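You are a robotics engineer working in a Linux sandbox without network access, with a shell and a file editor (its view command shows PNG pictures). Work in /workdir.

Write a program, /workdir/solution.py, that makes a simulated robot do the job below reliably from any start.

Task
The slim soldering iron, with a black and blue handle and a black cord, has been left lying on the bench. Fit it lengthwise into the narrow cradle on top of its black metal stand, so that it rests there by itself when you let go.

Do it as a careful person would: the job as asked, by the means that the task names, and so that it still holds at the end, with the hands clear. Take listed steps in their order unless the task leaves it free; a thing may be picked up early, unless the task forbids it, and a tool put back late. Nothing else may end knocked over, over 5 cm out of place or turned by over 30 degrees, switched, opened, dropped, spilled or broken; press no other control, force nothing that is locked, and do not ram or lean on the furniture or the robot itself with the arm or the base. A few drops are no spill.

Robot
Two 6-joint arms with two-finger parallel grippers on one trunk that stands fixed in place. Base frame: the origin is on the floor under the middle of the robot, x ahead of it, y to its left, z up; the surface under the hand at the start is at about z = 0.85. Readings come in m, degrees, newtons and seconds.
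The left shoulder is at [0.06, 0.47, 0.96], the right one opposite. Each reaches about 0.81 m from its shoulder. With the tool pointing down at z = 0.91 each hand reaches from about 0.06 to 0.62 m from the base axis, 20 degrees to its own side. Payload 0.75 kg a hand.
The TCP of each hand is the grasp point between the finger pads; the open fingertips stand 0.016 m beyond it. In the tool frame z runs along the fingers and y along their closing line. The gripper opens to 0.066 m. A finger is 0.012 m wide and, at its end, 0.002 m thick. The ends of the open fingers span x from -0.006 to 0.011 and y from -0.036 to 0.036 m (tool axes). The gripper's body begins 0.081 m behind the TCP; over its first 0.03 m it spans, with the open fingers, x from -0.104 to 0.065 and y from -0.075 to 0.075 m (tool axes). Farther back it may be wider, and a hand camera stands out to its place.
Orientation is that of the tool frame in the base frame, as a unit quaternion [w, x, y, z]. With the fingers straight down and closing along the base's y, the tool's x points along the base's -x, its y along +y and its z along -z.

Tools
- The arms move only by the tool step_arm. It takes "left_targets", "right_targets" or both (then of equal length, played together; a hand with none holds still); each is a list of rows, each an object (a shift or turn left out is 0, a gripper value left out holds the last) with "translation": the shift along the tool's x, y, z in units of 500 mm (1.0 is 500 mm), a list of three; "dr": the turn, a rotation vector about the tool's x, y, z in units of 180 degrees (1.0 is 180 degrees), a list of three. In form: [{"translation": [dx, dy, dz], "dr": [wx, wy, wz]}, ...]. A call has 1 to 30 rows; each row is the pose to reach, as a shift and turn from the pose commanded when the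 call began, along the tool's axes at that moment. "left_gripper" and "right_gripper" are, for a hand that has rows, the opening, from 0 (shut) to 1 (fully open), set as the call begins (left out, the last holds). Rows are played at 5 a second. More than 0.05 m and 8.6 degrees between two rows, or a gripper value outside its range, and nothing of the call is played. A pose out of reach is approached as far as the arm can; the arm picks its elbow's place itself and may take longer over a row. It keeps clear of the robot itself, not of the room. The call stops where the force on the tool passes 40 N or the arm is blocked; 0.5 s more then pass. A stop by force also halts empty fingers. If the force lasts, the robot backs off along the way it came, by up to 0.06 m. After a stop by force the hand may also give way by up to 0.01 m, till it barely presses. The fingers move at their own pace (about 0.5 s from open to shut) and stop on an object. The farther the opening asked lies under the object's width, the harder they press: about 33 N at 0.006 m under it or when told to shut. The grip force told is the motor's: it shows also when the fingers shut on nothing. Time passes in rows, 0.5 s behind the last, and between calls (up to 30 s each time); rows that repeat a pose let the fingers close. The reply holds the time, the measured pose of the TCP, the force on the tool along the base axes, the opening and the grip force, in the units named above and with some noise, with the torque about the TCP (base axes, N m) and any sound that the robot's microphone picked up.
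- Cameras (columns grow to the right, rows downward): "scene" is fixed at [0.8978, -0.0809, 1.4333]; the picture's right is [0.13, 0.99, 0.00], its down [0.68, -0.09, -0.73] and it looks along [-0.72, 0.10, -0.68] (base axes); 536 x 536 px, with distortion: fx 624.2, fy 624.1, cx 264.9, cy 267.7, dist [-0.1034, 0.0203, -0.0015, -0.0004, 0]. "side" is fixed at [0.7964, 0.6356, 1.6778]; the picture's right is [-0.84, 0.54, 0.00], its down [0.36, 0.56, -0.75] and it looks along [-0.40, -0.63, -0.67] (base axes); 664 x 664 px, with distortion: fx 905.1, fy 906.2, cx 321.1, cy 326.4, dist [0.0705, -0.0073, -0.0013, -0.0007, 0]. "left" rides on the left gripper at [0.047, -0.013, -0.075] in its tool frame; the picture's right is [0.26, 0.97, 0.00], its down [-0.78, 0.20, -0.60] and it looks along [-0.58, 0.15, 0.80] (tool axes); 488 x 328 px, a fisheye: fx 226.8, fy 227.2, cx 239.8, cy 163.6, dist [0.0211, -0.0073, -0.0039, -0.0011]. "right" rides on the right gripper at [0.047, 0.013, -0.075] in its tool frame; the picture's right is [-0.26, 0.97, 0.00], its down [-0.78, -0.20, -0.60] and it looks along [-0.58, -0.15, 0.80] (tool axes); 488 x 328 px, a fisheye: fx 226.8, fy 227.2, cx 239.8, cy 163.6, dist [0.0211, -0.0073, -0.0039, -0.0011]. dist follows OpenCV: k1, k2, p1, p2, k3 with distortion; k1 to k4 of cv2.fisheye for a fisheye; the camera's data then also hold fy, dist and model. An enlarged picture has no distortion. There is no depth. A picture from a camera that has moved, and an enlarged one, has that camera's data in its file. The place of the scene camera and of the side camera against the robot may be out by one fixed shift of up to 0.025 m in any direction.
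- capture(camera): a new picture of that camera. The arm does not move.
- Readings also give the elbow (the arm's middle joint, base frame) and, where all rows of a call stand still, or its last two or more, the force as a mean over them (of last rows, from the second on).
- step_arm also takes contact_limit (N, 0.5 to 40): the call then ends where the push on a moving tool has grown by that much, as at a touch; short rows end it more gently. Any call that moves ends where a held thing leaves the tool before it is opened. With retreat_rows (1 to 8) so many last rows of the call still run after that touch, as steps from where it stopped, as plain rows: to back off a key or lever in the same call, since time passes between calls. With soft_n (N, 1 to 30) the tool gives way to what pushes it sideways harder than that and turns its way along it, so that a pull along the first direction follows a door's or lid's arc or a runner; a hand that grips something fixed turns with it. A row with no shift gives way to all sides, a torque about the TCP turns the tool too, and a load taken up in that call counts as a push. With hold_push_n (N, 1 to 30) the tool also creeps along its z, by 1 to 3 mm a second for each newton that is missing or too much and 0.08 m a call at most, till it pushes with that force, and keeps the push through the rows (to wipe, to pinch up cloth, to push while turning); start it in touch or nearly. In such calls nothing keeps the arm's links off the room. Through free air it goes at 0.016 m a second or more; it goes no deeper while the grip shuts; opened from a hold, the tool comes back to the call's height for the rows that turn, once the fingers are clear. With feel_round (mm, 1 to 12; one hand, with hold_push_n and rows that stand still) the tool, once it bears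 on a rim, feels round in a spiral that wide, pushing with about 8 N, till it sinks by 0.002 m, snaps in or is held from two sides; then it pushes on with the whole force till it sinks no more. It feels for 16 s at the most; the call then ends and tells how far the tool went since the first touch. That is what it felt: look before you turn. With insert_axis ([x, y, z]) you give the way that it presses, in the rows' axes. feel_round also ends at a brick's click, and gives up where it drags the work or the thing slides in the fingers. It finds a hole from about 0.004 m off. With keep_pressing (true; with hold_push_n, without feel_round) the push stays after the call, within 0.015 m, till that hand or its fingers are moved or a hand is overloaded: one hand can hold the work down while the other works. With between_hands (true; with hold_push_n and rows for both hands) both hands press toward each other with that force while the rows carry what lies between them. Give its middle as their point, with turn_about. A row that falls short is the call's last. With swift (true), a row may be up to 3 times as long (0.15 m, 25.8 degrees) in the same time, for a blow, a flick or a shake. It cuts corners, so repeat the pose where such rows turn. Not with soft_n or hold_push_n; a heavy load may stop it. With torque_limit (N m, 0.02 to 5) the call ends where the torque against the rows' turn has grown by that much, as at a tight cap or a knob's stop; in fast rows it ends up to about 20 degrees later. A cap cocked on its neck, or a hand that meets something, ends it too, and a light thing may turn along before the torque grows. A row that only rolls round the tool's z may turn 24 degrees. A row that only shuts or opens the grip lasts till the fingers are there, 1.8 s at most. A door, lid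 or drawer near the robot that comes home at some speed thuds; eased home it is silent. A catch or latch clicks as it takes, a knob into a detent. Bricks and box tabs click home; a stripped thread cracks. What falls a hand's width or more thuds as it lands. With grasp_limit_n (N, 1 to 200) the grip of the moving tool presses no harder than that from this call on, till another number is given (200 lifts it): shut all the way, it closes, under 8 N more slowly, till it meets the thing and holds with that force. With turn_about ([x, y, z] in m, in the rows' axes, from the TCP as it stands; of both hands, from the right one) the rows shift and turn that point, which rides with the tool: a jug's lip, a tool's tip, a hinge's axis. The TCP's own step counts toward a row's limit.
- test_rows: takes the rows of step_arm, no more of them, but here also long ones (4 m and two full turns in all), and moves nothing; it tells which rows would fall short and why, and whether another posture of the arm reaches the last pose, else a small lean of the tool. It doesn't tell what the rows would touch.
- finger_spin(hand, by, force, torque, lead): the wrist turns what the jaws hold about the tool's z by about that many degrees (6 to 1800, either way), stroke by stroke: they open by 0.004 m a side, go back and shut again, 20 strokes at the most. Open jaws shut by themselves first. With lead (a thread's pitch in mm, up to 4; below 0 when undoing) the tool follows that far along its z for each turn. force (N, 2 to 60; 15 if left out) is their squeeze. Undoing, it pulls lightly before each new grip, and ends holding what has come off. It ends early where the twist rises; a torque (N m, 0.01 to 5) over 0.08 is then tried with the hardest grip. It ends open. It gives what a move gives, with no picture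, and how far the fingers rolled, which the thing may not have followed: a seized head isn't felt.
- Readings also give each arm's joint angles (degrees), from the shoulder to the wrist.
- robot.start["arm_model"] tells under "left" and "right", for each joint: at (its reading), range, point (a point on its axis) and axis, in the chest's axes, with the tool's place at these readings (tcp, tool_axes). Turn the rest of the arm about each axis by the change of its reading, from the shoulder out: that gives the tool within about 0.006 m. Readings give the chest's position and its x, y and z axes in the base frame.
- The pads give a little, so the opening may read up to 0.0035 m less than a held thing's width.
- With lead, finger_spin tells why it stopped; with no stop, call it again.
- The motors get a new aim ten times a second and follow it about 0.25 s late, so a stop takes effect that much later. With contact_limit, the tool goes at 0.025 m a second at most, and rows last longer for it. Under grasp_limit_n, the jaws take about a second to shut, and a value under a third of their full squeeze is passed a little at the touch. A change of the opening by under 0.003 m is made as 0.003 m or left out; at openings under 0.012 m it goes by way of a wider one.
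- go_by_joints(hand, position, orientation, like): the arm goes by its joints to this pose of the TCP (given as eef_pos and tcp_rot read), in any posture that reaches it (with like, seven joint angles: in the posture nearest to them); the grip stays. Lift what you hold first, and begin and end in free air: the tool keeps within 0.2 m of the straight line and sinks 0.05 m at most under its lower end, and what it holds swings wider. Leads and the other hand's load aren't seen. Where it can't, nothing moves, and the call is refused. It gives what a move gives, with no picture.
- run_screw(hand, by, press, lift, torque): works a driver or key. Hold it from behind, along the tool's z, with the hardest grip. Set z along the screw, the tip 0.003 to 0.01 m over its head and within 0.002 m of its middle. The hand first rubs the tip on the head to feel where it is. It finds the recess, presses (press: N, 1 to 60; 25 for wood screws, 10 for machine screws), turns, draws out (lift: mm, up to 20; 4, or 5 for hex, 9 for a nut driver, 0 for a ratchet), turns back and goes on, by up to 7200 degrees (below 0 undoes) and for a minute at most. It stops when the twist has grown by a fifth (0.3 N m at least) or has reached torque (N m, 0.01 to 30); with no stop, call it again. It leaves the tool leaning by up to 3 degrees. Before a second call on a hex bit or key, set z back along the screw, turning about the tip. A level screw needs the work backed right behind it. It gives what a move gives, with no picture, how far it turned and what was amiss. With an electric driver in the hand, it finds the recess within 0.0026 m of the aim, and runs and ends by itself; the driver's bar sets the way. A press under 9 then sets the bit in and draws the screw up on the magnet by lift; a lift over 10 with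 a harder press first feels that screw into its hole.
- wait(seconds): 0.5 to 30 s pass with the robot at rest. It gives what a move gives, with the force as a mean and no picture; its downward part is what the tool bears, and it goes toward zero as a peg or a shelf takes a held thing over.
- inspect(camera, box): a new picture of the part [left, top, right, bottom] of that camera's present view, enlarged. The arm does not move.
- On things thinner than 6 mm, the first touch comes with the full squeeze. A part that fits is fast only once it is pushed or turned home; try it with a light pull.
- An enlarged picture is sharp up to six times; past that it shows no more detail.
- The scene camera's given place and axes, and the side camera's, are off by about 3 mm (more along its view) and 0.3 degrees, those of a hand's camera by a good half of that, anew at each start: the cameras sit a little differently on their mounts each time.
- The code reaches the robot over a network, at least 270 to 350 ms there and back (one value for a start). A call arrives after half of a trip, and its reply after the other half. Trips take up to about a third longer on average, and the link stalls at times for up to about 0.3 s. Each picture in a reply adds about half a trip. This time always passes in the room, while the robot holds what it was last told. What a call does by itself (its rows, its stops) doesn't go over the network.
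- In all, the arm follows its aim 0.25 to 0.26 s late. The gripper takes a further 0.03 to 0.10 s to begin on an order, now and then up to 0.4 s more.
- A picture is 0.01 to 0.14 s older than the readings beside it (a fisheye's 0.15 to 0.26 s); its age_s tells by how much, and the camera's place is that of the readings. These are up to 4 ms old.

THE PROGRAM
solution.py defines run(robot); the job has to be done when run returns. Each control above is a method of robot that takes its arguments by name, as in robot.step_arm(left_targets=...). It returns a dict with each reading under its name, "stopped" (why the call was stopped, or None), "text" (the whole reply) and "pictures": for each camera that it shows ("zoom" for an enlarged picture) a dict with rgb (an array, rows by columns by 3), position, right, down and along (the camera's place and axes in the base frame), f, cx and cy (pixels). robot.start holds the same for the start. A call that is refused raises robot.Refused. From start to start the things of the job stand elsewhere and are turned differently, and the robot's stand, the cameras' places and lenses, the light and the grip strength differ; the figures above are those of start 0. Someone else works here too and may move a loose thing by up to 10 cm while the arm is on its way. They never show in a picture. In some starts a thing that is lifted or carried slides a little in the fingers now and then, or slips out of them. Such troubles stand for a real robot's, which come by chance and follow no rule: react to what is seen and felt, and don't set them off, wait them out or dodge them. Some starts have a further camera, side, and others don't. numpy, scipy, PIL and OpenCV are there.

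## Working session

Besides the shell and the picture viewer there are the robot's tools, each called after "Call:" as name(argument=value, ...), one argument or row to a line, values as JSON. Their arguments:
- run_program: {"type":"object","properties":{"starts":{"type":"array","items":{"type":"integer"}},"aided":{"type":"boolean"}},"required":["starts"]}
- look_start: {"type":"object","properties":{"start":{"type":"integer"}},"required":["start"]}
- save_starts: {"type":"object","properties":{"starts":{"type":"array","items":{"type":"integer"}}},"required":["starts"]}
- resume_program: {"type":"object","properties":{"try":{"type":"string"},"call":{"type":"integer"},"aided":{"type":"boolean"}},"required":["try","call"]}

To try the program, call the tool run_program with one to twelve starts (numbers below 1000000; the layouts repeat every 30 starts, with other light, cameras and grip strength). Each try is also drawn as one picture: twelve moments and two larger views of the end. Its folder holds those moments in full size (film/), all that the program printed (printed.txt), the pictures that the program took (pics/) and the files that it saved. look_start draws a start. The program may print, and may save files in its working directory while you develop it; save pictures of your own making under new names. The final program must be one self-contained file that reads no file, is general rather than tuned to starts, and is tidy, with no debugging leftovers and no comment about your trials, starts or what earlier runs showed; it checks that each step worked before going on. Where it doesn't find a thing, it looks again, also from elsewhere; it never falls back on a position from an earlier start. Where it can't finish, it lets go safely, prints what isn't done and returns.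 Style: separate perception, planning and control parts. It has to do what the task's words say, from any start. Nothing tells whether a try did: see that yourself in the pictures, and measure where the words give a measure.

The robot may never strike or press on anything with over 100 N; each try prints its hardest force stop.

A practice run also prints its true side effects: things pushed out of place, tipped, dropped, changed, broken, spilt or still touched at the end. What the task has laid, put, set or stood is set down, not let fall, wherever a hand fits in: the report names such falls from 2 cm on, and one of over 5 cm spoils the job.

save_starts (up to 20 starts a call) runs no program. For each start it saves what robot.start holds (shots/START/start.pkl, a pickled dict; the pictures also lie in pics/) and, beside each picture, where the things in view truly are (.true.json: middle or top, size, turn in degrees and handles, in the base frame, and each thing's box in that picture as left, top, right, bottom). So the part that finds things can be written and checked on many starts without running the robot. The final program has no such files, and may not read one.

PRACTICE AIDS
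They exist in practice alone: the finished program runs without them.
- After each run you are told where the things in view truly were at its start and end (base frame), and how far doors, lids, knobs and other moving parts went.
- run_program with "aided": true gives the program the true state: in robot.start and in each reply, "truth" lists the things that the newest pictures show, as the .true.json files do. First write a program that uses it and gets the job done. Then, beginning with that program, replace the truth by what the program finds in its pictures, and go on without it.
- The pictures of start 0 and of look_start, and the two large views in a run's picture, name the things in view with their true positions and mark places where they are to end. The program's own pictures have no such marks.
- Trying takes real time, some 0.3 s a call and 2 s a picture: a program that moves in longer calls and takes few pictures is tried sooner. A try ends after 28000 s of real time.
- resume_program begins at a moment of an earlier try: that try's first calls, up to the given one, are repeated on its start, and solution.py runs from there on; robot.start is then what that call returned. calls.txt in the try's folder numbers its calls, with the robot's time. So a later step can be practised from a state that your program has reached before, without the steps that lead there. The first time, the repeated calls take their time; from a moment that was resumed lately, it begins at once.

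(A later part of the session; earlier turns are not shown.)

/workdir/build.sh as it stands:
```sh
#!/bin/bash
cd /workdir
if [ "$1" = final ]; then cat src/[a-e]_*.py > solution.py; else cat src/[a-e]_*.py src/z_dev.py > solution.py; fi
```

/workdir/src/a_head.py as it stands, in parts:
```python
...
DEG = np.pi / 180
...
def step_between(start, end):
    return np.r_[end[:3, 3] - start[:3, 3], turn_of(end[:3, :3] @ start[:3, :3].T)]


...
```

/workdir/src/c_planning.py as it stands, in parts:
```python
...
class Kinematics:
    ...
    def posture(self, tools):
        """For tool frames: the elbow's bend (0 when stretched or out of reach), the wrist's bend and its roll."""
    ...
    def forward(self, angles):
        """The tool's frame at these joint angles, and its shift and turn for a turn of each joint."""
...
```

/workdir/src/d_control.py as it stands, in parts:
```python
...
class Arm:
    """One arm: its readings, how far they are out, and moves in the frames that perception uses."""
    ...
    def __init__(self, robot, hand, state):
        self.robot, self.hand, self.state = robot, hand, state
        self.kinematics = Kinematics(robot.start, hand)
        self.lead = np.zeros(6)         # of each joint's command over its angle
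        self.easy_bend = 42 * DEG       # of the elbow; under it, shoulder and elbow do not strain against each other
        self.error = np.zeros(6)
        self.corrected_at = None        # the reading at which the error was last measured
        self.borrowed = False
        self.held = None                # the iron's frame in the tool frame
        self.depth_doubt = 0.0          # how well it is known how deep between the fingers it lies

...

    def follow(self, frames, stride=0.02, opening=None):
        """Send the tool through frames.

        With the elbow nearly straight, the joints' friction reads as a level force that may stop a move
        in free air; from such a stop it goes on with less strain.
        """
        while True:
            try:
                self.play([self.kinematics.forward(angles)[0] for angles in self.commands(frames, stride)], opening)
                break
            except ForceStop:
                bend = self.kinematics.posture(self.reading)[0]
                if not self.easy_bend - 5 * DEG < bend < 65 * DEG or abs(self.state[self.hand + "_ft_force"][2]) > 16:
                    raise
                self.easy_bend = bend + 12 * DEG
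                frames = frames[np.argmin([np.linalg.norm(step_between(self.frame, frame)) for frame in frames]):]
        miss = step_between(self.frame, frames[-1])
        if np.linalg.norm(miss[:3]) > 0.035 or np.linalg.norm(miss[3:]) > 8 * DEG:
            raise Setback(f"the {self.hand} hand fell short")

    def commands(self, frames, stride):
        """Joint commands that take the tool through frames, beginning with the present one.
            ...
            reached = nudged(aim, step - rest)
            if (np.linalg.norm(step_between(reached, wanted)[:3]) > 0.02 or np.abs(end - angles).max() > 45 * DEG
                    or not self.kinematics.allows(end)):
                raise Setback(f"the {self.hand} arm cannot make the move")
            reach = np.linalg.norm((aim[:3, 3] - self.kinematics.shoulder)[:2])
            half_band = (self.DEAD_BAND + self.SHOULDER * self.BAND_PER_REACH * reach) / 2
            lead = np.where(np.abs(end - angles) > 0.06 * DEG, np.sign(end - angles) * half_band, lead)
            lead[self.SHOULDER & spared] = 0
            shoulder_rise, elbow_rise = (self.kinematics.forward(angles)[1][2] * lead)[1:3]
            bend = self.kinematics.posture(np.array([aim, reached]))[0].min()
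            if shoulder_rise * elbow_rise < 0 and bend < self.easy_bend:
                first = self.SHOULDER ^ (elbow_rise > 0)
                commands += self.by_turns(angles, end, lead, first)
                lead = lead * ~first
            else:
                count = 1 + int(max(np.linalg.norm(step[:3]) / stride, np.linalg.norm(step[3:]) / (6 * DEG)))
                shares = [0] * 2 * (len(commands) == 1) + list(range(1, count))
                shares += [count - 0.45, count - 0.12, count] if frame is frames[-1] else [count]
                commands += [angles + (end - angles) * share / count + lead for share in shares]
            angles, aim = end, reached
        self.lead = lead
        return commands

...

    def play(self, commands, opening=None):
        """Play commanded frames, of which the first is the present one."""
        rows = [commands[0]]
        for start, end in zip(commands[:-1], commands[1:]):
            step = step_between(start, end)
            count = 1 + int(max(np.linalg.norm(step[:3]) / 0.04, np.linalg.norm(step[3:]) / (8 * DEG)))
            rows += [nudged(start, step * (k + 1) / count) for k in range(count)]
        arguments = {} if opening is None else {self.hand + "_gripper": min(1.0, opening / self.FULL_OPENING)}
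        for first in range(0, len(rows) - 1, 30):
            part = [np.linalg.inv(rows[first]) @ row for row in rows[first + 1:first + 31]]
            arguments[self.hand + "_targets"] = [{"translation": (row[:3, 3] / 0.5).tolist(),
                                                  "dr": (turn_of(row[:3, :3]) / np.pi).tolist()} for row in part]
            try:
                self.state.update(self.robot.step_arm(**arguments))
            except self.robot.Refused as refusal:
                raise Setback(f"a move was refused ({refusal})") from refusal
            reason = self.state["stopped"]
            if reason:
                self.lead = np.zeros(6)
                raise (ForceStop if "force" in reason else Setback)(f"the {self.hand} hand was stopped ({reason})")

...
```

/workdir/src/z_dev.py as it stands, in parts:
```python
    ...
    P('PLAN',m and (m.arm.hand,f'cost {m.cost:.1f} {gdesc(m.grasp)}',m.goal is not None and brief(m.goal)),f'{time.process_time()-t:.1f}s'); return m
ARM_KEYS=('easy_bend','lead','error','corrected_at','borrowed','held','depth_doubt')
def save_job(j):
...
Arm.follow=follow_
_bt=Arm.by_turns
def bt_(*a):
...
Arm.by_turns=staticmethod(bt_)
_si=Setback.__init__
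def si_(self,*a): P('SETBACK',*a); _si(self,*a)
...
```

```bash
cd /workdir && sed -n 330,600p src/b_perception.py; cat summ.py
```

```text
                    rows[:, self.slots[moved]] = sign * np.c_[slope, np.cross(lever, slope)]
                rows[:, own] = np.c_[outline.normals, (slope * (points - points.mean(0))).sum(1), outline.kind != STEEL]
                gap = (offsets + ((outline.pixels - pixels) * outline.normals).sum(1)) / outline.density
                gap -= rows[:, own] @ bias[k]
                if scale is not None:
                    weight = weight / (1 + (gap / np.maximum(scale, 0.5 / outline.density)) ** 2)
                matrix += rows.T @ (rows * weight[:, None])
                vector += rows.T @ (gap * weight)
            step = np.linalg.solve(matrix, vector)
            self.frames = {name: nudged(self.frames[name], step[self.slots[name]]) for name in names}
            bias += step[6 * len(names):].reshape(-1, 4)
        self.covariance = np.linalg.inv(matrix)

    def cameras_showing(self, name):
        return {view.camera for view, thing in self.pairs if thing == name}

    def quality(self, name, camera=None):
        """How well the thing matches in its best view, or in that camera's (0 to 2)."""
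        return max((self.support[view, thing] + self.detail[view, thing] for view, thing in self.pairs
                    if thing == name and camera in (None, view.camera)), default=0.0)

    def relative(self, name, other):
        return np.linalg.inv(self.frames[other]) @ self.frames[name]

    def doubt(self, name, other, frame):
        """Deviations, at a frame's origin and along its axes, of where one body lies against the other."""
        rows = np.zeros((3, len(self.covariance)))
        for moved, sign in ((name, 1), (other, -1)):
            rows[:, self.slots[moved]] = sign * frame[:3, :3].T @ carried((frame - self.frames[moved])[:3, 3])[:3]
        return np.sqrt(np.diag(rows @ self.covariance @ rows.T))


SEARCH_AREA = ((0.2, 0.85), (-0.6, 0.6))


def find_candidates(view, carrier, name, count):
    """Search a top view of the bench for a thing; gives the best few (score, frame), best first."""
    cell, pad = 2.2 * MM, 70
    shape, camera = SHAPES[name], carrier @ view.mount
    height = Iron.LYING_HEIGHT if name == "iron" else 0.0
    level = BENCH_Z + 8 * MM
    xs, ys = (np.arange(low - pad * cell, high + pad * cell, cell) for low, high in SEARCH_AREA)
    grid = np.stack([*np.meshgrid(xs, ys), np.full((len(ys), len(xs)), level)], -1)
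    pixels = view.project(camera, grid)
    valid = view.contains(pixels) & ((grid - camera[:3, 3]) @ camera[:3, 2] > 0)
    steps = step_maps({kind: sample(image, pixels) for kind, image in view.maps.items()}, valid.astype(np.float32), 1.2)
    size = (len(xs) - 2 * pad, len(ys) - 2 * pad)
    centre = np.array([np.mean(SEARCH_AREA[0]), np.mean(SEARCH_AREA[1]), level])
    eye = centre + 0.8 * unit(camera[:3, 3] - centre)
    template_camera = pose(Rotation.align_vectors([centre - eye], [UP])[0].as_matrix(), eye)
    found = []
    for yaw in np.arange(0, 360, 4) * DEG:
        frame = flat_pose(centre[0], centre[1], BENCH_Z + height, yaw)
        outline = Outline(view, template_camera, shape, frame, [(frame, shape.solids)])
        use = np.flatnonzero((outline.kind != STEEL) & (outline.points[:, 2] < BENCH_Z + 20 * MM))
        use = use[::max(1, len(use) // 60)]
        flat, beside = (eye + (points - eye) * ((level - eye[2]) / (points[:, 2:] - eye[2]))
                        for points in (outline.points[use], outline.points[use] + MM * outline.across[use]))
        run = np.cross(outline.points[use] - eye, outline.across[use])
        normals = np.cross(run, outline.points[use] - eye)[:, :2]
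        normals *= np.sign((normals * (beside - flat)[:, :2]).sum(1))[:, None]
        scores = match_scores(steps, (flat - centre)[:, :2] / cell + pad, normals, outline.kind[use], size)
        for _ in range(2):
            _, score, _, (u, v) = cv2.minMaxLoc(scores)
            found.append((score, flat_pose(xs[pad + u], ys[pad + v], BENCH_Z + height, yaw)))
            cv2.circle(scores, (u, v), 20, 0, -1)
    best = []
    for score, frame in sorted(found, key=lambda item: -item[0]):
        if len(best) < count and all(np.linalg.norm(frame[:3, 3] - other[:3, 3]) > 0.02 or
                                     abs(wrap(heading(frame) - heading(other))) > 25 * DEG for _, other in best):
            best.append((score, frame))
    return best


def pinch_frame(held):
    """Where the fingers pinch the iron, in the tool frame: x along the iron, z toward the hand."""
    frame = axis_frame(held, -UP)
    return shifted(frame, -frame[0, 3] / max(abs(frame[0, 0]), 0.3) * np.sign(frame[0, 0]) * frame[:3, 0])


def slipped(held):
    """Frames, in the tool frame, that the iron may have slid or swung to between the fingers."""
    pinch = pinch_frame(held)
    slid = [shifted(held, held[:3, 0] * along * MM) for along in (-24, -12, 12, 24)]
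    return slid + [pinch @ pose(turn([0, angle * DEG, 0]), [0, 0, 0]) @ np.linalg.inv(pinch) @ held
                   for angle in (-40, -26, -13, 13, 26, 40)]


class Eyes:
    """Keeps the frames of the things and corrects those of the fixed cameras and the hands.

    All frames refer to the fixed cameras, levelled on the bench; what these are out against the
    robot becomes part of each hand's error.
    """
    PIVOT = pose(np.eye(3), [np.mean(SEARCH_AREA[0]), np.mean(SEARCH_AREA[1]), BENCH_Z])

    def __init__(self, robot, arms):
        self.robot, self.arms = robot, arms
        pictures = robot.start["pictures"]
        self.overviews = {name: View(name, pictures[name], self.PIVOT) for name in FIXED_CAMERAS if name in pictures}
        self.cameras = {name: self.PIVOT for name in self.overviews}
        self.levelled = set()
        self.things = {}

    def view(self, camera, region=None):
        carrier = self.arms[camera].reading if camera in HANDS else self.PIVOT
        if region is None:
            return View(camera, self.robot.capture(camera=camera)["pictures"][camera], carrier)
        return View(camera, self.robot.inspect(camera=camera, box=region)["pictures"]["zoom"], carrier)

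    def close_up(self, camera, centre, radius):
        """An enlarged view of a ball from a fixed camera, or None where the camera does not cover it."""
        whole = self.overviews[camera]
        frame = self.cameras[camera] @ whole.mount
        pixel = whole.project(frame, centre[None])[0]
        size = min(whole.width, whole.height)
        half = int(np.clip(radius * whole.picture["f"] / np.linalg.norm(centre - frame[:3, 3]), size / 12, size / 2))
        if not whole.contains(pixel, margin=-half / 3):
            return None
        u, v = np.clip(pixel, half, [whole.width - half, whole.height - half]).astype(int).tolist()
        return self.view(camera, [u - half, v - half, u + half, v + half])

    def priors(self, things):
        """Priors of the cameras and the hands, followed by the given ones of the things."""
        priors = {name: Prior(frame, *((1 * MM, 0.1 * DEG) if name in self.levelled else (15 * MM, 0.3 * DEG)))
                  for name, frame in self.cameras.items()}
        priors.update({hand: Prior(arm.frame, *arm.doubt()) for hand, arm in self.arms.items()})
        return {**priors, **things}

    def resting(self, name, frame, shift):
        """The prior of a thing that is not held."""
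        if name == "stand":
            return Prior(flat_pose(*frame[:2, 3], BENCH_Z, heading(frame)), [shift, shift, 0.3 * MM],
                         np.array([0.15, 0.15, 6]) * DEG)
        if "stand" in self.things and gap_to_stand(apply(frame, IRON_AXIS), self.things["stand"]).min() < 15 * MM:
            return Prior(frame, shift, 6 * DEG)
        level = flat_pose(*frame[:2, 3], BENCH_Z + Iron.LYING_HEIGHT, heading(frame))
        return Prior(level @ pose(turn([0, 2 * DEG, 0]), [0, 0, 0]), [shift, shift, 1.5 * MM], np.array([3, 3, 8]) * DEG)

    @staticmethod
    def gripped(arm, held, depth_doubt):
        """The prior of the iron between the fingers: it may slide along itself and pivot about the pads."""
        return Prior(held, [4 * MM, 1.5 * MM, depth_doubt], np.array([6, 6, 1.5]) * DEG, arm.hand, pinch_frame(held))

    def fit(self, searches, things):
        return Fit(searches, self.priors(things), {hand: arm.opening for hand, arm in self.arms.items()})

    def find(self, name, view):
        """Search a whole view for a thing and check the candidates up close; True if it was found."""
        carrier = self.arms[view.camera].frame if view.camera in HANDS else self.cameras[view.camera]
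        candidates = [frame for score, frame in find_candidates(view, carrier, name, 6) if score > 0.3]
        shape, others = SHAPES[name], {}
        if name == "iron" and "stand" in self.things:
            others["stand"] = self.resting("stand", self.things["stand"], 1 * MM)
            candidates.append(cradle_frame(self.things["stand"]))
        for _ in range(4):
            if not candidates:
                break
            centre = apply(candidates[0], shape.MIDDLE)
            near = [np.linalg.norm(apply(frame, shape.MIDDLE) - centre) < 0.06 for frame in candidates]
            close = view if view.camera in HANDS else self.close_up(view.camera, centre, shape.RADIUS + 0.035)
            fits = [self.fit([(close, name, 15 * MM, 6 * DEG)], {**others, name: self.resting(name, frame, 0.03)})
                    for frame in itertools.compress(candidates, near) if close is not None]
            best = max(fits, key=lambda fit: fit.quality(name), default=None)
            if best is not None and best.quality(name) > Fit.SURE:
                self.things[name] = best.frames[name]
                if view.camera in self.cameras and view.camera not in self.levelled:
                    self.cameras[view.camera] = best.frames[view.camera]
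                    self.levelled.add(view.camera)
                return True
            candidates = [frame for frame, tried in zip(candidates, near) if not tried]
        return False

    def refresh_overviews(self):
        self.overviews = {camera: self.view(camera) for camera in self.overviews}

    def find_from_fixed_cameras(self, name):
        self.refresh_overviews()
        return any(self.find(name, view) for view in self.overviews.values())

    def align_cameras(self):
        """Make the fixed cameras agree on both things."""
        self.levelled = set()
        searches = []
        for camera, (name, frame) in itertools.product(self.cameras, self.things.items()):
            view = self.close_up(camera, apply(frame, SHAPES[name].MIDDLE), SHAPES[name].RADIUS + 0.03)
            if view is not None:
                searches.append((view, name, 30 * MM, 2 * DEG))
        fit = self.fit(searches, {name: self.resting(name, frame, 0.01) for name, frame in self.things.items()})
        for view, name in fit.pairs:
            self.cameras[view.camera], self.things[name] = fit.frames[view.camera], fit.frames[name]
            self.levelled.add(view.camera)

    def look(self, names, arm=None, swing=4 * DEG):
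        """Measure the named things, and the hand against them, near where they are believed to be."""
        held = arm is not None and arm.held is not None
        if held:
            self.things["iron"] = arm.frame @ arm.held
        searches = self.searches(names, arm, swing)
        things = {name: self.resting(name, frame, (2 if arm is None else 6) * MM) for name, frame in self.things.items()}
        if held:
            things["iron"] = self.gripped(arm, arm.held, np.hypot(arm.depth_doubt, 0.4 * MM))
        fit = self.fit(searches, things)
        if held and (arm.hand not in fit.cameras_showing("iron") or fit.quality("iron", arm.hand) < Fit.SURE):
            own = [search for search in searches if search[0].camera == arm.hand]
            trials = [self.fit(own, {**things, "iron": self.gripped(arm, guess, 3 * MM)}) for guess in slipped(arm.held)]
            best = max([fit] + trials, key=lambda trial: trial.quality("iron", arm.hand))
            fit = self.fit(searches, {**things, "iron": self.gripped(arm, best.relative("iron", arm.hand), 3 * MM)})
        for name in names:
            if fit.cameras_showing(name):
                self.things[name] = fit.frames[name]
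        if arm is not None:
            placed = [name for name in names if arm.hand in fit.cameras_showing(name) and not (held and name == "iron")]
            if placed or held and len(fit.cameras_showing("iron")) > 1:
                arm.correct(fit.frames[arm.hand])
                for other in self.arms.values():
                    other.borrow_error(arm)
            if held and fit.cameras_showing("iron"):
                arm.held = fit.relative("iron", arm.hand)
                arm.depth_doubt = fit.doubt("iron", arm.hand, fit.frames[arm.hand] @ pinch_frame(arm.held))[2]
                self.things["iron"] = arm.frame @ arm.held
        return fit

    def searches(self, names, arm, swing):
        """Take pictures of the named things; gives what to search for in each, and how widely."""
        held = arm is not None and arm.held is not None
        ends = np.vstack([apply(self.things[name], SHAPES[name].MIDDLE + side * np.array([0.08, 0, 0]))
                          for name in names for side in (-1, 1)])
        centre = (ends.min(0) + ends.max(0)) / 2
        radius = np.linalg.norm(ends - centre, axis=1).max() + 0.02
        shift, spin = (0.0, 0.0) if arm is None else arm.doubt()
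        searches = []
        for camera in self.cameras:
            view = self.close_up(camera, centre, radius)
            for name in names if view is not None else ():
                loose = held and name == "iron"
                searches.append((view, name, 15 * MM + 2 * shift * loose, swing + 2 * spin * loose))
        if arm is not None:
            view = self.view(arm.hand)
            for name in names:
                loose = not (held and name == "iron")
                searches.append((view, name, 10 * MM + (2 * shift + 0.2 * spin) * loose, swing + spin * loose))
        return searches

    def bare_bench(self):
        """A test for points: is the bench there bare wood, apart from thin things such as the iron and its cord?"""
        cell = 4 * MM
        xs, ys = (np.arange(low, high, cell) for low, high in SEARCH_AREA)
        grid = np.stack([*np.meshgrid(xs, ys), np.full((len(ys), len(xs)), BENCH_Z)], -1)
        wood = np.zeros(grid.shape[:2], bool)
        for camera, view in self.overviews.items():
            pixels = view.project(self.cameras[camera] @ view.mount, grid)
            wood |= view.contains(pixels) & (sample(view.wood.astype(np.float32), pixels) > 0.5)
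        wood = cv2.morphologyEx(wood.astype(np.uint8), cv2.MORPH_CLOSE, np.ones((9, 9)))

        def is_bare(points):
            cells = (points[..., :2] - [xs[0], ys[0]]) / cell
            u, v = np.clip(cells, 0, [len(xs) - 1, len(ys) - 1]).astype(int).T
            return wood[v, u] > 0
        return is_bare
import sys,glob,re
from lib import *
def endstate(d,n):
    S,Pr,op,fr,tr=pickle.load(open(f'{d}/fit{n:03d}.pkl','rb')); o=''
    if 'iron' in fr and 'stand' in fr:
        a,f=seat_errors(fr['iron'],cradle_frame(fr['stand'])); o=f'al {a*1e3:.1f} y{(f[:,0]*1e3).round(1)} z{(f[:,1]*1e3).round(1)} st {heading(fr["stand"])/DEG:.0f}'
    if len(tr)==2: o+=f' TRUE z {(tr["iron"][2,3]+tr["iron"][2,0]*.016-.8933)*1e3:.1f}'
    return o
for pre in sys.argv[1:]:
  for d in sorted(glob.glob(f'runs/{pre}*'),key=lambda d:(d[:8],int(d.split('start')[1].split('_')[0]))):
    try: L=open(d+'/log.txt').read().split('\n')
    except Exception: continue
    print('==',d[5:],open(d+'/printed.txt').read().strip().split('\n')[-1][:70],'calls',len(open(d+'/calls.txt').readlines()))
    last=None;pre_rel=None
    for i,l in enumerate(L):
        if l.startswith('PLAN'):
            t=re.sub(r"[()',]|cost |t0.0|858.5| \d+\.\ds$",'',l[5:])
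            if t!=last: print('   P',t)
            last=t
        elif l.startswith(('SETBACK','Traceback','> search','> put_back')) or '!!' in l: print('   ',l[:170])
        elif l.startswith('> let_go'):
            s=[x for x in L[max(0,i-3):i] if 'seat ' in x]
            if s: print('    rel',re.sub(r'sd\[.*t-?0\.\d','',s[-1]).strip()[:150])
        elif l.startswith('< do') or i==len(L)-1:
            n=[int(re.search(r'fit(\d+)',x).group(1)) for x in L if x.startswith(' fit')][-1]
            if i==len(L)-1: print('    end',endstate(d,n))
        elif l.startswith(('> seat','> set_down')):
            s=[x for x in L[max(0,i-2):i] if 'station' in x]
            if s: print('    held',re.search(r'w \d.*skew \S+',s[-1]).group(0))
```

```bash
cd /workdir && python3 - <<'EOF'
import re
p='src/d_control.py'; s=open(p).read()
s=s.replace('''        self.easy_bend = 42 * DEG       # of the elbow; under it, shoulder and elbow do not strain against each other
''','')
old=s[s.index('    def follow(self, frames'):s.index('        miss = step_between(self.frame, frames[-1])')]
new='''    def feels_only_friction(self):
        """With the elbow nearly straight, the joints' friction reads as a level force as large as a blow's."""
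        return self.kinematics.posture(self.reading)[0] < 60 * DEG and abs(self.state[self.hand + "_ft_force"][2]) < 16

    def follow(self, frames, stride=0.02, opening=None):
        """Send the tool through frames; a move that friction has stopped is taken up again from there."""
        for tries_left in range(7, -1, -1):
            try:
                self.play([self.kinematics.forward(angles)[0] for angles in self.commands(frames, stride)], opening)
                break
            except ForceStop:
                if not (tries_left and self.feels_only_friction()):
                    raise
                frames = frames[np.argmin([np.linalg.norm(step_between(self.frame, frame)) for frame in frames]):]
                stride = max(stride, 0.02)
'''
s=s.replace(old,new)
old=s[s.index('            shoulder_rise, elbow_rise ='):s.index('            angles, aim = end, reached')]
new='''            count = 1 + int(max(np.linalg.norm(step[:3]) / stride, np.linalg.norm(step[3:]) / (6 * DEG)))
            shares = [0] * 2 * (len(commands) == 1) + list(range(1, count))
            shares += [count - 0.45, count - 0.12, count] if frame is frames[-1] else [count]
            commands += [angles + (end - angles) * share / count + lead for share in shares]
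'''
s=s.replace(old,new)
old=s[s.index('    @staticmethod\n    def by_turns'):s.index('    def play(self')]
s=s.replace(old,'')
open(p,'w').write(s)
p='src/z_dev.py'; s=open(p).read()
s=s.replace("'easy_bend',",'')
old=s[s.index('_bt=Arm.by_turns'):s.index('_si=Setback')]
s=s.replace(old,'')
open(p,'w').write(s)
EOF
./build.sh; cat t_plan.py; cat lib.py; ls runs | tail -20
```

```text
from lib import *
import time,sys,collections
class R: pass
def gdesc(g):
    z=g[:3,2]; roll=np.arctan2(z[1],-z[2]); return f'f{np.sign(g[0,0]):2.0f} p{-np.arcsin(z[0])/DEG:3.0f} r{roll/DEG:3.0f}'
for s in ([int(a) for a in sys.argv[1:]] or range(30)):
    r=R();r.start=pickle.load(open(f'shots/{s}/start.pkl','rb'));j=Job(r);T=shot_truth(s)
    iron=T['iron'];o=f'{s:2d} y{heading(iron)/DEG:5.0f}';t=time.time(); att=collections.Counter()
    for k in range(3):
        m=plan_move(list(j.arms.values()),iron,T['stand'],j.eyes.bare_bench(),att)
        if m is None: o+=' NONE';break
        att[m.kind]+=1
        o+=f' | {m.arm.hand[0]} c{m.cost:.1f} {gdesc(m.grasp)} b{m.arm.kinematics.posture(axis_frame(iron)@m.grasp)[0]/DEG:.0f}'
        if m.goal is None: break
        iron=m.goal;o+=f' -> {iron[:2,3]-T["stand"][:2,3]} {heading(iron)/DEG:.0f}'
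    print(o,round(time.time()-t,1),flush=True)
import glob
exec(''.join(open(f).read() for f in sorted(glob.glob('/workdir/src/[a-e]_*.py'))))
import pickle,json
np.set_printoptions(precision=2,suppress=True,linewidth=200)
def true_frames(things):
    T={t['name']:t for t in things};o={}
    if 'iron cradle' in T:
        c=T['iron cradle'];o['stand']=flat_pose(c['top'][0],c['top'][1],c['top'][2]-.036,c['yaw']*DEG)
    if 'soldering iron' in T:
        i=T['soldering iron'];R=turn(UP*i['yaw']*DEG)@turn([0,i['tilt']*DEG,0]);o['iron']=pose(R,np.array(i['centre'])-R[:,0]*.016)
    return o
def shot_truth(s):
    return true_frames([t for f in glob.glob(f'/workdir/shots/{s}/pics/*.true.json') for t in json.load(open(f))['things']])
def draw(fit,view,k=1.5,crop=False):
    im=cv2.resize((255*(view.picture['rgb'][:,:,::-1]/255.)**.7).astype(np.uint8),None,fx=k,fy=k,interpolation=cv2.INTER_CUBIC)
    m=cv2.resize(robot_mask(view,fit.camera(view),fit.bodies(view)),im.shape[1::-1])
    cv2.drawContours(im,cv2.findContours((m<.5).astype(np.uint8),cv2.RETR_LIST,cv2.CHAIN_APPROX_NONE)[0],-1,(255,0,255),1)
    for n in SHAPES:
        if n in fit.frames:
            o=fit.outline(view,n)
            for u,kd in zip((o.pixels+.5)*k-.5,o.kind): cv2.circle(im,(int(u[0]*16),int(u[1]*16)),16,{DARK:(0,255,0),BLUE:(0,0,255),STEEL:(0,255,255)}[kd],-1,cv2.LINE_AA,4)
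    return im
from montage import mont
018_start23
018_start24
018_start25
018_start26
018_start27
018_start28
018_start29
019_start1
019_start25
020_start25
021_start25
022_start25
023_start25
024_start25
025_start25
026_start1
027_start28
028_start28
029_start27
029_start28
```

Call:
run_program(
  starts=[55,31,33,38,39,54,58,47,57],
  aided=true,
)

```text
start 55: the program ran to its end; ended at 166 s after 99 calls; force stops 0; side effects: none; picture: runs/030_start55/film.png
truly, at the start (base frame, m): soldering iron middle [0.489, 0.078, 0.859], turned -81.0 degrees; iron cradle top [0.48, -0.086, 0.886], turned -90.0 degrees; iron stand middle [0.48, -0.117, 0.876], turned -90.0 degrees; new carbon filter middle [0.39, -0.388, 0.856], turned 0.0 degrees; scrap tin middle [0.35, 0.35, 0.87], turned -90.0 degrees; probe cable middle [0.639, -0.228, 0.852]; reset button middle [0.615, 0.233, 0.867], slid to -0.0 (shut 0.0, open 0.002); oscilloscope probe middle [0.726, -0.16, 0.855], turned 0.0 degrees; flux brush middle [0.648, -0.36, 0.86], turned 0.0 degrees
truly, at the end (base frame, m): soldering iron middle [0.481, -0.098, 0.895], turned -88.0 degrees; iron cradle top [0.481, -0.086, 0.886], turned -90.0 degrees; scrap tin middle [0.35, 0.35, 0.87], turned -90.0 degrees; new carbon filter middle [0.39, -0.388, 0.856], turned 0.0 degrees; iron stand middle [0.48, -0.116, 0.876], turned -90.0 degrees; reset button middle [0.615, 0.233, 0.867], slid to -0.0 (shut 0.0, open 0.002); pliers middle [0.631, -0.423, 0.858], turned 0.0 degrees; cross screwdriver middle [0.64, -0.475, 0.865], turned 0.0 degrees; probe cable middle [0.639, -0.228, 0.852]; flux brush middle [0.648, -0.36, 0.86], turned 0.0 degrees
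truly, parts that move: reset button slides from 0 (shut) to 2 (open) mm: -0 at the start, -0 to -0 on the way, -0 at the end
The iron rests in its cradle.

start 31: the program ran to its end; ended at 197 s after 108 calls; force stops 0; side effects: none; picture: runs/030_start31/film.png
truly, at the start (base frame, m): soldering iron middle [0.628, 0.104, 0.859], turned -51.0 degrees; iron cradle top [0.53, -0.036, 0.886], turned -90.0 degrees; iron stand middle [0.53, -0.067, 0.876], turned -90.0 degrees; new carbon filter middle [0.44, -0.338, 0.856], turned 0.0 degrees; scrap tin middle [0.4, 0.4, 0.87], turned -90.0 degrees; probe cable middle [0.689, -0.178, 0.852]; reset button middle [0.665, 0.283, 0.867], slid to -0.0 (shut 0.0, open 0.002); pliers middle [0.681, -0.373, 0.858], turned 0.0 degrees
truly, at the end (base frame, m): soldering iron middle [0.53, -0.048, 0.895], turned -92.0 degrees; iron cradle top [0.53, -0.036, 0.886], turned -90.0 degrees; scrap tin middle [0.4, 0.4, 0.87], turned -90.0 degrees; new carbon filter middle [0.44, -0.338, 0.856], turned 0.0 degrees; iron stand middle [0.53, -0.066, 0.876], turned -90.0 degrees; reset button middle [0.665, 0.283, 0.867], slid to -0.0 (shut 0.0, open 0.002); cross screwdriver middle [0.69, -0.425, 0.865], turned 0.0 degrees
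truly, parts that move: reset button slides from 0 (shut) to 2 (open) mm: -0 at the start, -0 to -0 on the way, -0 at the end; trigger level knob turns from 0 (shut) to 270 (open) degrees: 135 at the start, 135 to 135 on the way, 135 at the end; temperature dial turns from 0 (shut) to 270 (open) degrees: 0 at the start, 0 to 0 on the way, 0 at the end; soldering station switch turns from 0 (shut) to 24 (open) degrees: -0 at the start, -0 to -0 on the way, -0 at the end; board power switch slides from 0 (shut) to 5 (open) mm: 0 at the start, 0 to 0 on the way, 0 at the end
The iron rests in its cradle.

start 33: the program ran to its end; ended at 186 s after 110 calls; force stops 0; side effects: none; picture: runs/030_start33/film.png
truly, at the start (base frame, m): soldering iron middle [0.515, 0.051, 0.858], turned 142.0 degrees; iron cradle top [0.48, -0.136, 0.886], turned -90.0 degrees; iron stand middle [0.48, -0.167, 0.876], turned -90.0 degrees; new carbon filter middle [0.39, -0.438, 0.856], turned 0.0 degrees; meter lead middle [0.61, 0.914, 0.854]; probe cable middle [0.638, -0.278, 0.852]; meter probe middle [0.681, 0.863, 0.855], turned 0.0 degrees; pulled capacitor middle [0.628, 0.423, 0.855], turned -127.0 degrees; scrap tin middle [0.35, 0.3, 0.87], turned -90.0 degrees; oscilloscope probe middle [0.726, -0.21, 0.855], turned 0.0 degrees; supply lead middle [0.747, 0.74, 0.855]; pulled capacitor middle [0.652, 0.42, 0.855], turned -131.0 degrees; pulled capacitor middle [0.596, 0.368, 0.855], turned 105.0 degrees; pulled capacitor middle [0.648, 0.398, 0.855], turned -178.0 degrees
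truly, at the end (base frame, m): soldering iron middle [0.481, -0.148, 0.899], turned -94.0 degrees; iron cradle top [0.482, -0.135, 0.886], turned -92.0 degrees; scrap tin middle [0.35, 0.3, 0.87], turned -90.0 degrees; new carbon filter middle [0.39, -0.438, 0.856], turned 0.0 degrees; iron stand middle [0.481, -0.166, 0.876], turned -92.0 degrees; pulled capacitor middle [0.596, 0.368, 0.855], turned 105.0 degrees; board power switch middle [0.616, 0.333, 0.873], slid to 0.0 (shut 0.0, open 0.005); pulled capacitor middle [0.61, 0.399, 0.855], turned -56.0 degrees; pulled capacitor middle [0.621, 0.373, 0.855], turned 129.0 degrees; pulled capacitor middle [0.628, 0.423, 0.855], turned -127.0 degrees; probe cable middle [0.638, -0.278, 0.852]; pulled capacitor middle [0.648, 0.398, 0.855], turned -178.0 degrees; pulled capacitor middle [0.65, 0.375, 0.855], turned -154.0 degrees; pliers middle [0.631, -0.473, 0.858], turned 0.0 degrees; reset button middle [0.615, 0.183, 0.867], slid to -0.0 (shut 0.0, open 0.002); pulled capacitor middle [0.652, 0.42, 0.855], turned -131.0 degrees
truly, parts that move: board power switch slides from 0 (shut) to 5 (open) mm: 0 at the start, 0 to 0 on the way, 0 at the end; reset button slides from 0 (shut) to 2 (open) mm: -0 at the start, -0 to -0 on the way, -0 at the end; top tool unit drawer slides from 0 (shut) to 465 (open) mm: 0 at the start, 0 to 0 on the way, 0 at the end
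The iron rests in its cradle.

start 38: the program ran to its end; ended at 95 s after 57 calls; force stops 0; side effects: none; picture: runs/030_start38/film.png
truly, at the start (base frame, m): soldering iron middle [0.514, 0.014, 0.859], turned -145.0 degrees; iron cradle top [0.53, -0.136, 0.886], turned -90.0 degrees; scrap tin middle [0.4, 0.3, 0.87], turned -90.0 degrees; iron stand middle [0.53, -0.167, 0.876], turned -90.0 degrees; new carbon filter middle [0.44, -0.438, 0.856], turned 0.0 degrees
truly, at the end (base frame, m): soldering iron middle [0.535, -0.146, 0.897], turned -99.0 degrees; iron cradle top [0.537, -0.133, 0.886], turned -96.0 degrees; scrap tin middle [0.4, 0.3, 0.87], turned -90.0 degrees; new carbon filter middle [0.44, -0.438, 0.856], turned 0.0 degrees; iron stand middle [0.533, -0.164, 0.876], turned -96.0 degrees
The iron rests in its cradle.

start 39: the program ran to its end; ended at 193 s after 108 calls; force stops 0; side effects: none; picture: runs/030_start39/film.png
truly, at the start (base frame, m): soldering iron middle [0.59, 0.036, 0.858], turned 50.0 degrees; iron cradle top [0.53, -0.136, 0.886], turned -90.0 degrees; iron stand middle [0.53, -0.167, 0.876], turned -90.0 degrees; scrap tin middle [0.4, 0.3, 0.87], turned -90.0 degrees; new carbon filter middle [0.44, -0.438, 0.856], turned 0.0 degrees; probe cable middle [0.689, -0.278, 0.852]; reset button middle [0.665, 0.183, 0.867], slid to -0.0 (shut 0.0, open 0.002); flux brush middle [0.698, -0.41, 0.86], turned 0.0 degrees; pliers middle [0.681, -0.473, 0.858], turned 0.0 degrees; oscilloscope probe middle [0.776, -0.21, 0.855], turned 0.0 degrees; board power switch middle [0.666, 0.333, 0.873], slid to 0.0 (shut 0.0, open 0.005); cross screwdriver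 middle [0.69, -0.525, 0.865], turned 0.0 degrees; pulled capacitor middle [0.646, 0.368, 0.855], turned 105.0 degrees; probe plug middle [0.813, -0.34, 0.857], turned -90.0 degrees
truly, at the end (base frame, m): soldering iron middle [0.529, -0.153, 0.894], turned -90.0 degrees; iron cradle top [0.53, -0.136, 0.886], turned -90.0 degrees; scrap tin middle [0.4, 0.3, 0.87], turned -90.0 degrees; new carbon filter middle [0.44, -0.438, 0.856], turned 0.0 degrees; iron stand middle [0.53, -0.167, 0.876], turned -90.0 degrees; pulled capacitor middle [0.646, 0.368, 0.855], turned 105.0 degrees; board power switch middle [0.666, 0.333, 0.873], slid to 0.0 (shut 0.0, open 0.005); pulled capacitor middle [0.66, 0.399, 0.855], turned -56.0 degrees
truly, parts that move: reset button slides from 0 (shut) to 2 (open) mm: -0 at the start, -0 to -0 on the way, -0 at the end; board power switch slides from 0 (shut) to 5 (open) mm: 0 at the start, 0 to 0 on the way, 0 at the end
The iron rests in its cradle.

start 54: the program ran to its end; ended at 106 s after 69 calls; force stops 0; side effects: none; picture: runs/030_start54/film.png
truly, at the start (base frame, m): soldering iron middle [0.5, 0.146, 0.859], turned -109.0 degrees; iron cradle top [0.48, -0.036, 0.886], turned -90.0 degrees; iron stand middle [0.48, -0.067, 0.876], turned -90.0 degrees; scrap tin middle [0.35, 0.4, 0.87], turned -90.0 degrees; new carbon filter middle [0.39, -0.338, 0.856], turned 0.0 degrees; reset button middle [0.615, 0.283, 0.867], slid to -0.0 (shut 0.0, open 0.002); probe cable middle [0.638, -0.178, 0.852]; board power switch middle [0.616, 0.433, 0.873], slid to 0.0 (shut 0.0, open 0.005); pulled capacitor middle [0.596, 0.468, 0.855], turned 105.0 degrees; pulled capacitor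 middle [0.621, 0.473, 0.855], turned 129.0 degrees; oscilloscope probe middle [0.726, -0.11, 0.855], turned 0.0 degrees; iron cord middle [0.722, 0.227, 0.88]; circuit board middle [0.717, 0.356, 0.863], turned -90.0 degrees; flux brush middle [0.648, -0.31, 0.86], turned 0.0 degrees; pliers middle [0.631, -0.373, 0.858], turned 0.0 degrees
truly, at the end (base frame, m): soldering iron middle [0.483, -0.045, 0.894], turned -97.0 degrees; iron cradle top [0.484, -0.033, 0.886], turned -95.0 degrees; scrap tin middle [0.35, 0.4, 0.87], turned -90.0 degrees; new carbon filter middle [0.39, -0.338, 0.856], turned 0.0 degrees; reset button middle [0.615, 0.283, 0.867], slid to -0.0 (shut 0.0, open 0.002); board power switch middle [0.616, 0.433, 0.873], slid to 0.0 (shut 0.0, open 0.005); pulled capacitor middle [0.596, 0.468, 0.855], turned 105.0 degrees; pliers middle [0.631, -0.373, 0.858], turned 0.0 degrees; iron stand middle [0.482, -0.064, 0.876], turned -95.0 degrees; pulled capacitor middle [0.621, 0.473, 0.855], turned 129.0 degrees; flux brush middle [0.648, -0.31, 0.86], turned 0.0 degrees; probe cable middle [0.638, -0.178, 0.852]
truly, parts that move: reset button slides from 0 (shut) to 2 (open) mm: -0 at the start, -0 to -0 on the way, -0 at the end; board power switch slides from 0 (shut) to 5 (open) mm: 0 at the start, 0 to 0 on the way, 0 at the end
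The iron rests in its cradle.

start 58: the program ran to its end; ended at 345 s after 196 calls; force stops 0; side effects: none; picture: runs/030_start58/film.png
truly, at the start (base frame, m): soldering iron middle [0.565, 0.131, 0.859], turned -175.0 degrees; iron cradle top [0.48, -0.086, 0.886], turned -90.0 degrees; scrap tin middle [0.35, 0.35, 0.87], turned -90.0 degrees; iron stand middle [0.48, -0.117, 0.876], turned -90.0 degrees; new carbon filter middle [0.39, -0.388, 0.856], turned 0.0 degrees; reset button middle [0.615, 0.233, 0.867], slid to -0.0 (shut 0.0, open 0.002); board power switch middle [0.616, 0.383, 0.873], slid to 0.0 (shut 0.0, open 0.005); pulled capacitor middle [0.596, 0.418, 0.855], turned 105.0 degrees
truly, at the end (base frame, m): soldering iron middle [0.485, -0.095, 0.894], turned -102.0 degrees; iron cradle top [0.488, -0.083, 0.886], turned -99.0 degrees; scrap tin middle [0.35, 0.35, 0.87], turned -90.0 degrees; new carbon filter middle [0.39, -0.388, 0.856], turned 0.0 degrees; iron stand middle [0.483, -0.113, 0.876], turned -99.0 degrees; pulled capacitor middle [0.596, 0.418, 0.855], turned 105.0 degrees; board power switch middle [0.616, 0.383, 0.873], slid to 0.0 (shut 0.0, open 0.005); pulled capacitor middle [0.61, 0.449, 0.855], turned -56.0 degrees; pliers middle [0.631, -0.423, 0.858], turned 0.0 degrees; reset button middle [0.615, 0.233, 0.867], slid to -0.0 (shut 0.0, open 0.002); pulled capacitor middle [0.621, 0.423, 0.855], turned 129.0 degrees; cross screwdriver middle [0.64, -0.475, 0.865], turned 0.0 degrees; probe cable middle [0.638, -0.228, 0.852]; flux brush middle [0.648, -0.36, 0.86], turned 0.0 degrees
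truly, parts that move: reset button slides from 0 (shut) to 2 (open) mm: -0 at the start, -0 to -0 on the way, -0 at the end; board power switch slides from 0 (shut) to 5 (open) mm: 0 at the start, 0 to 0 on the way, 0 at the end
The iron rests in its cradle.

start 47: the program ran to its end; ended at 195 s after 105 calls; force stops 0; side effects: none; picture: runs/030_start47/film.png
truly, at the start (base frame, m): soldering iron middle [0.647, -0.098, 0.859], turned 60.0 degrees; iron cradle top [0.53, -0.136, 0.886], turned -90.0 degrees; iron stand middle [0.53, -0.167, 0.876], turned -90.0 degrees; new carbon filter middle [0.44, -0.438, 0.856], turned 0.0 degrees; scrap tin middle [0.4, 0.3, 0.87], turned -90.0 degrees; reset button middle [0.665, 0.183, 0.867], slid to -0.0 (shut 0.0, open 0.002); probe cable middle [0.688, -0.278, 0.852]
truly, at the end (base frame, m): soldering iron middle [0.53, -0.155, 0.894], turned -91.0 degrees; iron cradle top [0.531, -0.135, 0.886], turned -89.0 degrees; scrap tin middle [0.4, 0.3, 0.87], turned -90.0 degrees; new carbon filter middle [0.44, -0.438, 0.856], turned 0.0 degrees; iron stand middle [0.531, -0.166, 0.876], turned -89.0 degrees; probe cable middle [0.688, -0.278, 0.852]; pliers middle [0.681, -0.473, 0.858], turned 0.0 degrees
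truly, parts that move: reset button slides from 0 (shut) to 2 (open) mm: -0 at the start, -0 to -0 on the way, -0 at the end; board power switch slides from 0 (shut) to 5 (open) mm: 0 at the start, 0 to 0 on the way, 0 at the end
The iron rests in its cradle.

start 57: the program ran to its end; ended at 187 s after 103 calls; force stops 0; side effects: none; picture: runs/030_start57/film.png
truly, at the start (base frame, m): soldering iron middle [0.434, 0.065, 0.859], turned 179.0 degrees; iron cradle top [0.48, -0.036, 0.886], turned -90.0 degrees; iron stand middle [0.48, -0.067, 0.876], turned -90.0 degrees; new carbon filter middle [0.39, -0.338, 0.856], turned 0.0 degrees; scrap tin middle [0.35, 0.4, 0.87], turned -90.0 degrees; probe cable middle [0.639, -0.178, 0.852]; reset button middle [0.615, 0.283, 0.867], slid to -0.0 (shut 0.0, open 0.002); flux brush middle [0.648, -0.31, 0.86], turned 0.0 degrees; pliers middle [0.631, -0.373, 0.858], turned 0.0 degrees; oscilloscope probe middle [0.726, -0.11, 0.855], turned 0.0 degrees; iron cord middle [0.722, 0.169, 0.868]
truly, at the end (base frame, m): soldering iron middle [0.48, -0.048, 0.894], turned -93.0 degrees; iron cradle top [0.481, -0.035, 0.886], turned -91.0 degrees; scrap tin middle [0.35, 0.4, 0.87], turned -90.0 degrees; new carbon filter middle [0.39, -0.338, 0.856], turned 0.0 degrees; reset button middle [0.615, 0.283, 0.867], slid to -0.0 (shut 0.0, open 0.002); iron stand middle [0.481, -0.066, 0.876], turned -91.0 degrees; cross screwdriver middle [0.64, -0.425, 0.865], turned 0.0 degrees; flux brush middle [0.648, -0.31, 0.86], turned 0.0 degrees
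truly, parts that move: reset button slides from 0 (shut) to 2 (open) mm: -0 at the start, -0 to -0 on the way, -0 at the end; board power switch slides from 0 (shut) to 5 (open) mm: 0 at the start, 0 to 0 on the way, 0 at the end
The iron rests in its cradle.
```

```bash
cd /workdir && python3 summ.py 030
```

```text
== 030_start31 The iron rests in its cradle. calls 108
   P left 1.2 f1 p-24 r-0 [461.   25.7 ] y-135.0 
   P left 1.3 f1 p-24 r5 [461.   25.7 ] y-135.0 
    held w 13.8 station -24.5 y -0.8 depth 9.6 pitch -24.3 skew 0.2
   P right 2.5 f1 p24 r15 False
   P right 2.4 f1 p24 r15 False
    held w 13.1 station -3.5 y -0.1 depth 2.3 pitch 23.9 skew 0.2
    rel seat -4.4 y[1.  1.2] z[0.5 0.7]  TRUE -3.9 y[1. 1.] z0.7 st-90
    end al -4.2 y[-0.3  0.9] z[2.2 0.7] st -90 TRUE z 1.7
== 030_start33 The iron rests in its cradle. calls 110
   P left 0.6 f1 p32 r0 [414.1 -47.9 ] y157.5 
   P left 0.5 f1 p32 r-0 [414.1 -47.9 ] y157.5 
    held w 13.9 station -25.4 y -1.2 depth 5.1 pitch 33.6 skew 0.0
   P right 0.9 f1 p16 r-10 False
   P right 1.2 f1 p20 r-10 False
    held w 12.8 station -0.4 y 1.1 depth 7.0 pitch 20.2 skew 1.4
    rel seat -4.3 y[0.4 0.3] z[0.3 0.5]  TRUE -2.9 y[0. 0.] z0.7 st-90
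    end al -3.7 y[-1.1  0.9] z[6.9 1. ] st -92 TRUE z 5.7
== 030_start38 The iron rests in its cradle. calls 57
   P right 3.2 f1 p32 r-5 False
   P right 2.4 f1 p28 r-5 False
    held w 13.1 station -4.2 y -0.8 depth 6.1 pitch 29.3 skew 0.4
    rel seat -3.4 y[1. 1.] z[1.4 0.9]  TRUE -4.0 y[1. 1.] z0.7 st-90
    end al -3.5 y[-1.3  0.8] z[4.  0.5] st -96 TRUE z 3.7
== 030_start39 The iron rests in its cradle. calls 108
   P left 6.7 f1 p-8 r-35 [476.4  -3.1 ] y-112.5 
   P left 8.1 f1 p12 r-35 [476.4  -3.1 ] y-157.5 
    held w 13.8 station -21.0 y 0.5 depth 2.3 pitch 10.3 skew -0.2
   P right 0.2 f1 p12 r-0 False
   P right 0.2 f1 p12 r0 False
    held w 11.7 station -0.4 y 0.4 depth 8.5 pitch 11.5 skew -0.3
    rel seat -4.1 y[0.6 0.4] z[0.8 0.9]  TRUE -1.3 y[0. 0.] z0.7 st-90
    end al 1.0 y[-0.9 -1.3] z[0.5 0.3] st -90 TRUE z 0.7
== 030_start47 The iron rests in its cradle. calls 105
   P right 4.1 f1 p-20 r-15 False
   P right 5.0 f1 p-16 r-15 [454.4 -33.9 ] y157.5 
    held w 14.2 station -19.2 y 0.4 depth 1.2 pitch -17.5 skew 0.1
   P right 1.7 f1 p4 r-15 False
    held w 11.3 station 2.2 y -0.1 depth 1.0 pitch 3.0 skew 0.2
    rel seat -5.3 y[0.2 0.4] z[1.7 1.9]  TRUE -4.0 y[0. 0.] z1.7 st-90
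    end al 3.9 y[-1.   0.4] z[0.5 0.7] st -89 TRUE z 0.7
== 030_start54 The iron rests in its cradle. calls 69
   P left 1.3 f1 p-20 r0 False
   P left 1.5 f1 p-20 r0 False
    held w 10.7 station 6.7 y -0.3 depth 8.0 pitch -20.2 skew 0.4
    rel seat -4.3 y[0.9 0.8] z[0.7 0.7]  TRUE -3.2 y[0. 0.] z0.7 st-90
    end al -4.1 y[-0.8  0.9] z[1.2 0.4] st -94 TRUE z 0.7
== 030_start55 The iron rests in its cradle. calls 99
   P left 0.5 f1 p-4 r-0 [425.1  -2.8 ] y-135.0 
   P left 0.0 f1 p-0 r0 [425.1  32.2 ] y-112.5 
    held w 13.9 station -22.4 y -0.2 depth 8.1 pitch -0.7 skew -0.7
   P right 0.5 f1 p16 r5 False
   P right 0.7 f1 p20 r5 False
    held w 12.8 station -1.6 y -1.9 depth 7.1 pitch 19.3 skew -0.3
    rel seat -3.6 y[0.9 0.9] z[1.  0.8]  TRUE -4.5 y[0. 0.] z0.7 st-90
    end al -3.6 y[ 0.8 -1.4] z[ 1.  -0.1] st -90 TRUE z 1.7
== 030_start57 The iron rests in its cradle. calls 103
   P left 0.2 f1 p16 r0 [437.2  37.7 ] y-157.5 
   P left 0.3 f1 p16 r0 [437.2  37.7 ] y-157.5 
    held w 14.1 station -22.4 y -0.2 depth 5.6 pitch 16.2 skew -0.6
   P right 1.4 f1 p20 r-10 False
   P right 2.1 f1 p20 r-15 False
    held w 12.8 station -4.0 y 0.6 depth 3.1 pitch 20.9 skew 1.1
    rel seat -4.1 y[-0.5 -0.5] z[0.7 0.8]  TRUE -3.4 y[0. 0.] z0.7 st-90
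    end al -3.8 y[-0.8  0.9] z[0.9 0.8] st -90 TRUE z 0.7
== 030_start58 The iron rests in its cradle. calls 196
   P left 0.9 f1 p32 r5 [436.5  10.1 ] y-157.5 
   P left 0.4 f1 p28 r-0 [436.5  10.1 ] y-157.5 
    held w 13.8 station -22.2 y 1.3 depth 7.0 pitch 27.7 skew 0.5
   P left 0.5 f1 p28 r5 [436.3   9.9 ] y-157.5 
   P left 0.6 f1 p28 r5 [436.3   9.9 ] y-157.5 
    held w 13.8 station -21.9 y 0.2 depth 5.0 pitch 28.0 skew 0.4
   P left 0.6 f1 p28 r5 [436.2  10.  ] y-157.5 
    held w 13.8 station -23.6 y 1.5 depth 3.1 pitch 28.8 skew 0.2
   P right 2.9 f1 p28 r-5 False
   P right 2.7 f1 p28 r-5 False
    held w 12.5 station -4.8 y -0.8 depth 6.4 pitch 28.3 skew -1.1
    rel seat -4.1 y[0.2 0.3] z[0.1 0.2]  TRUE -3.7 y[0. 0.] z0.7 st-90
    end al -3.6 y[-1.   0.8] z[ 0.  -0.4] st -99 TRUE z 0.7
```

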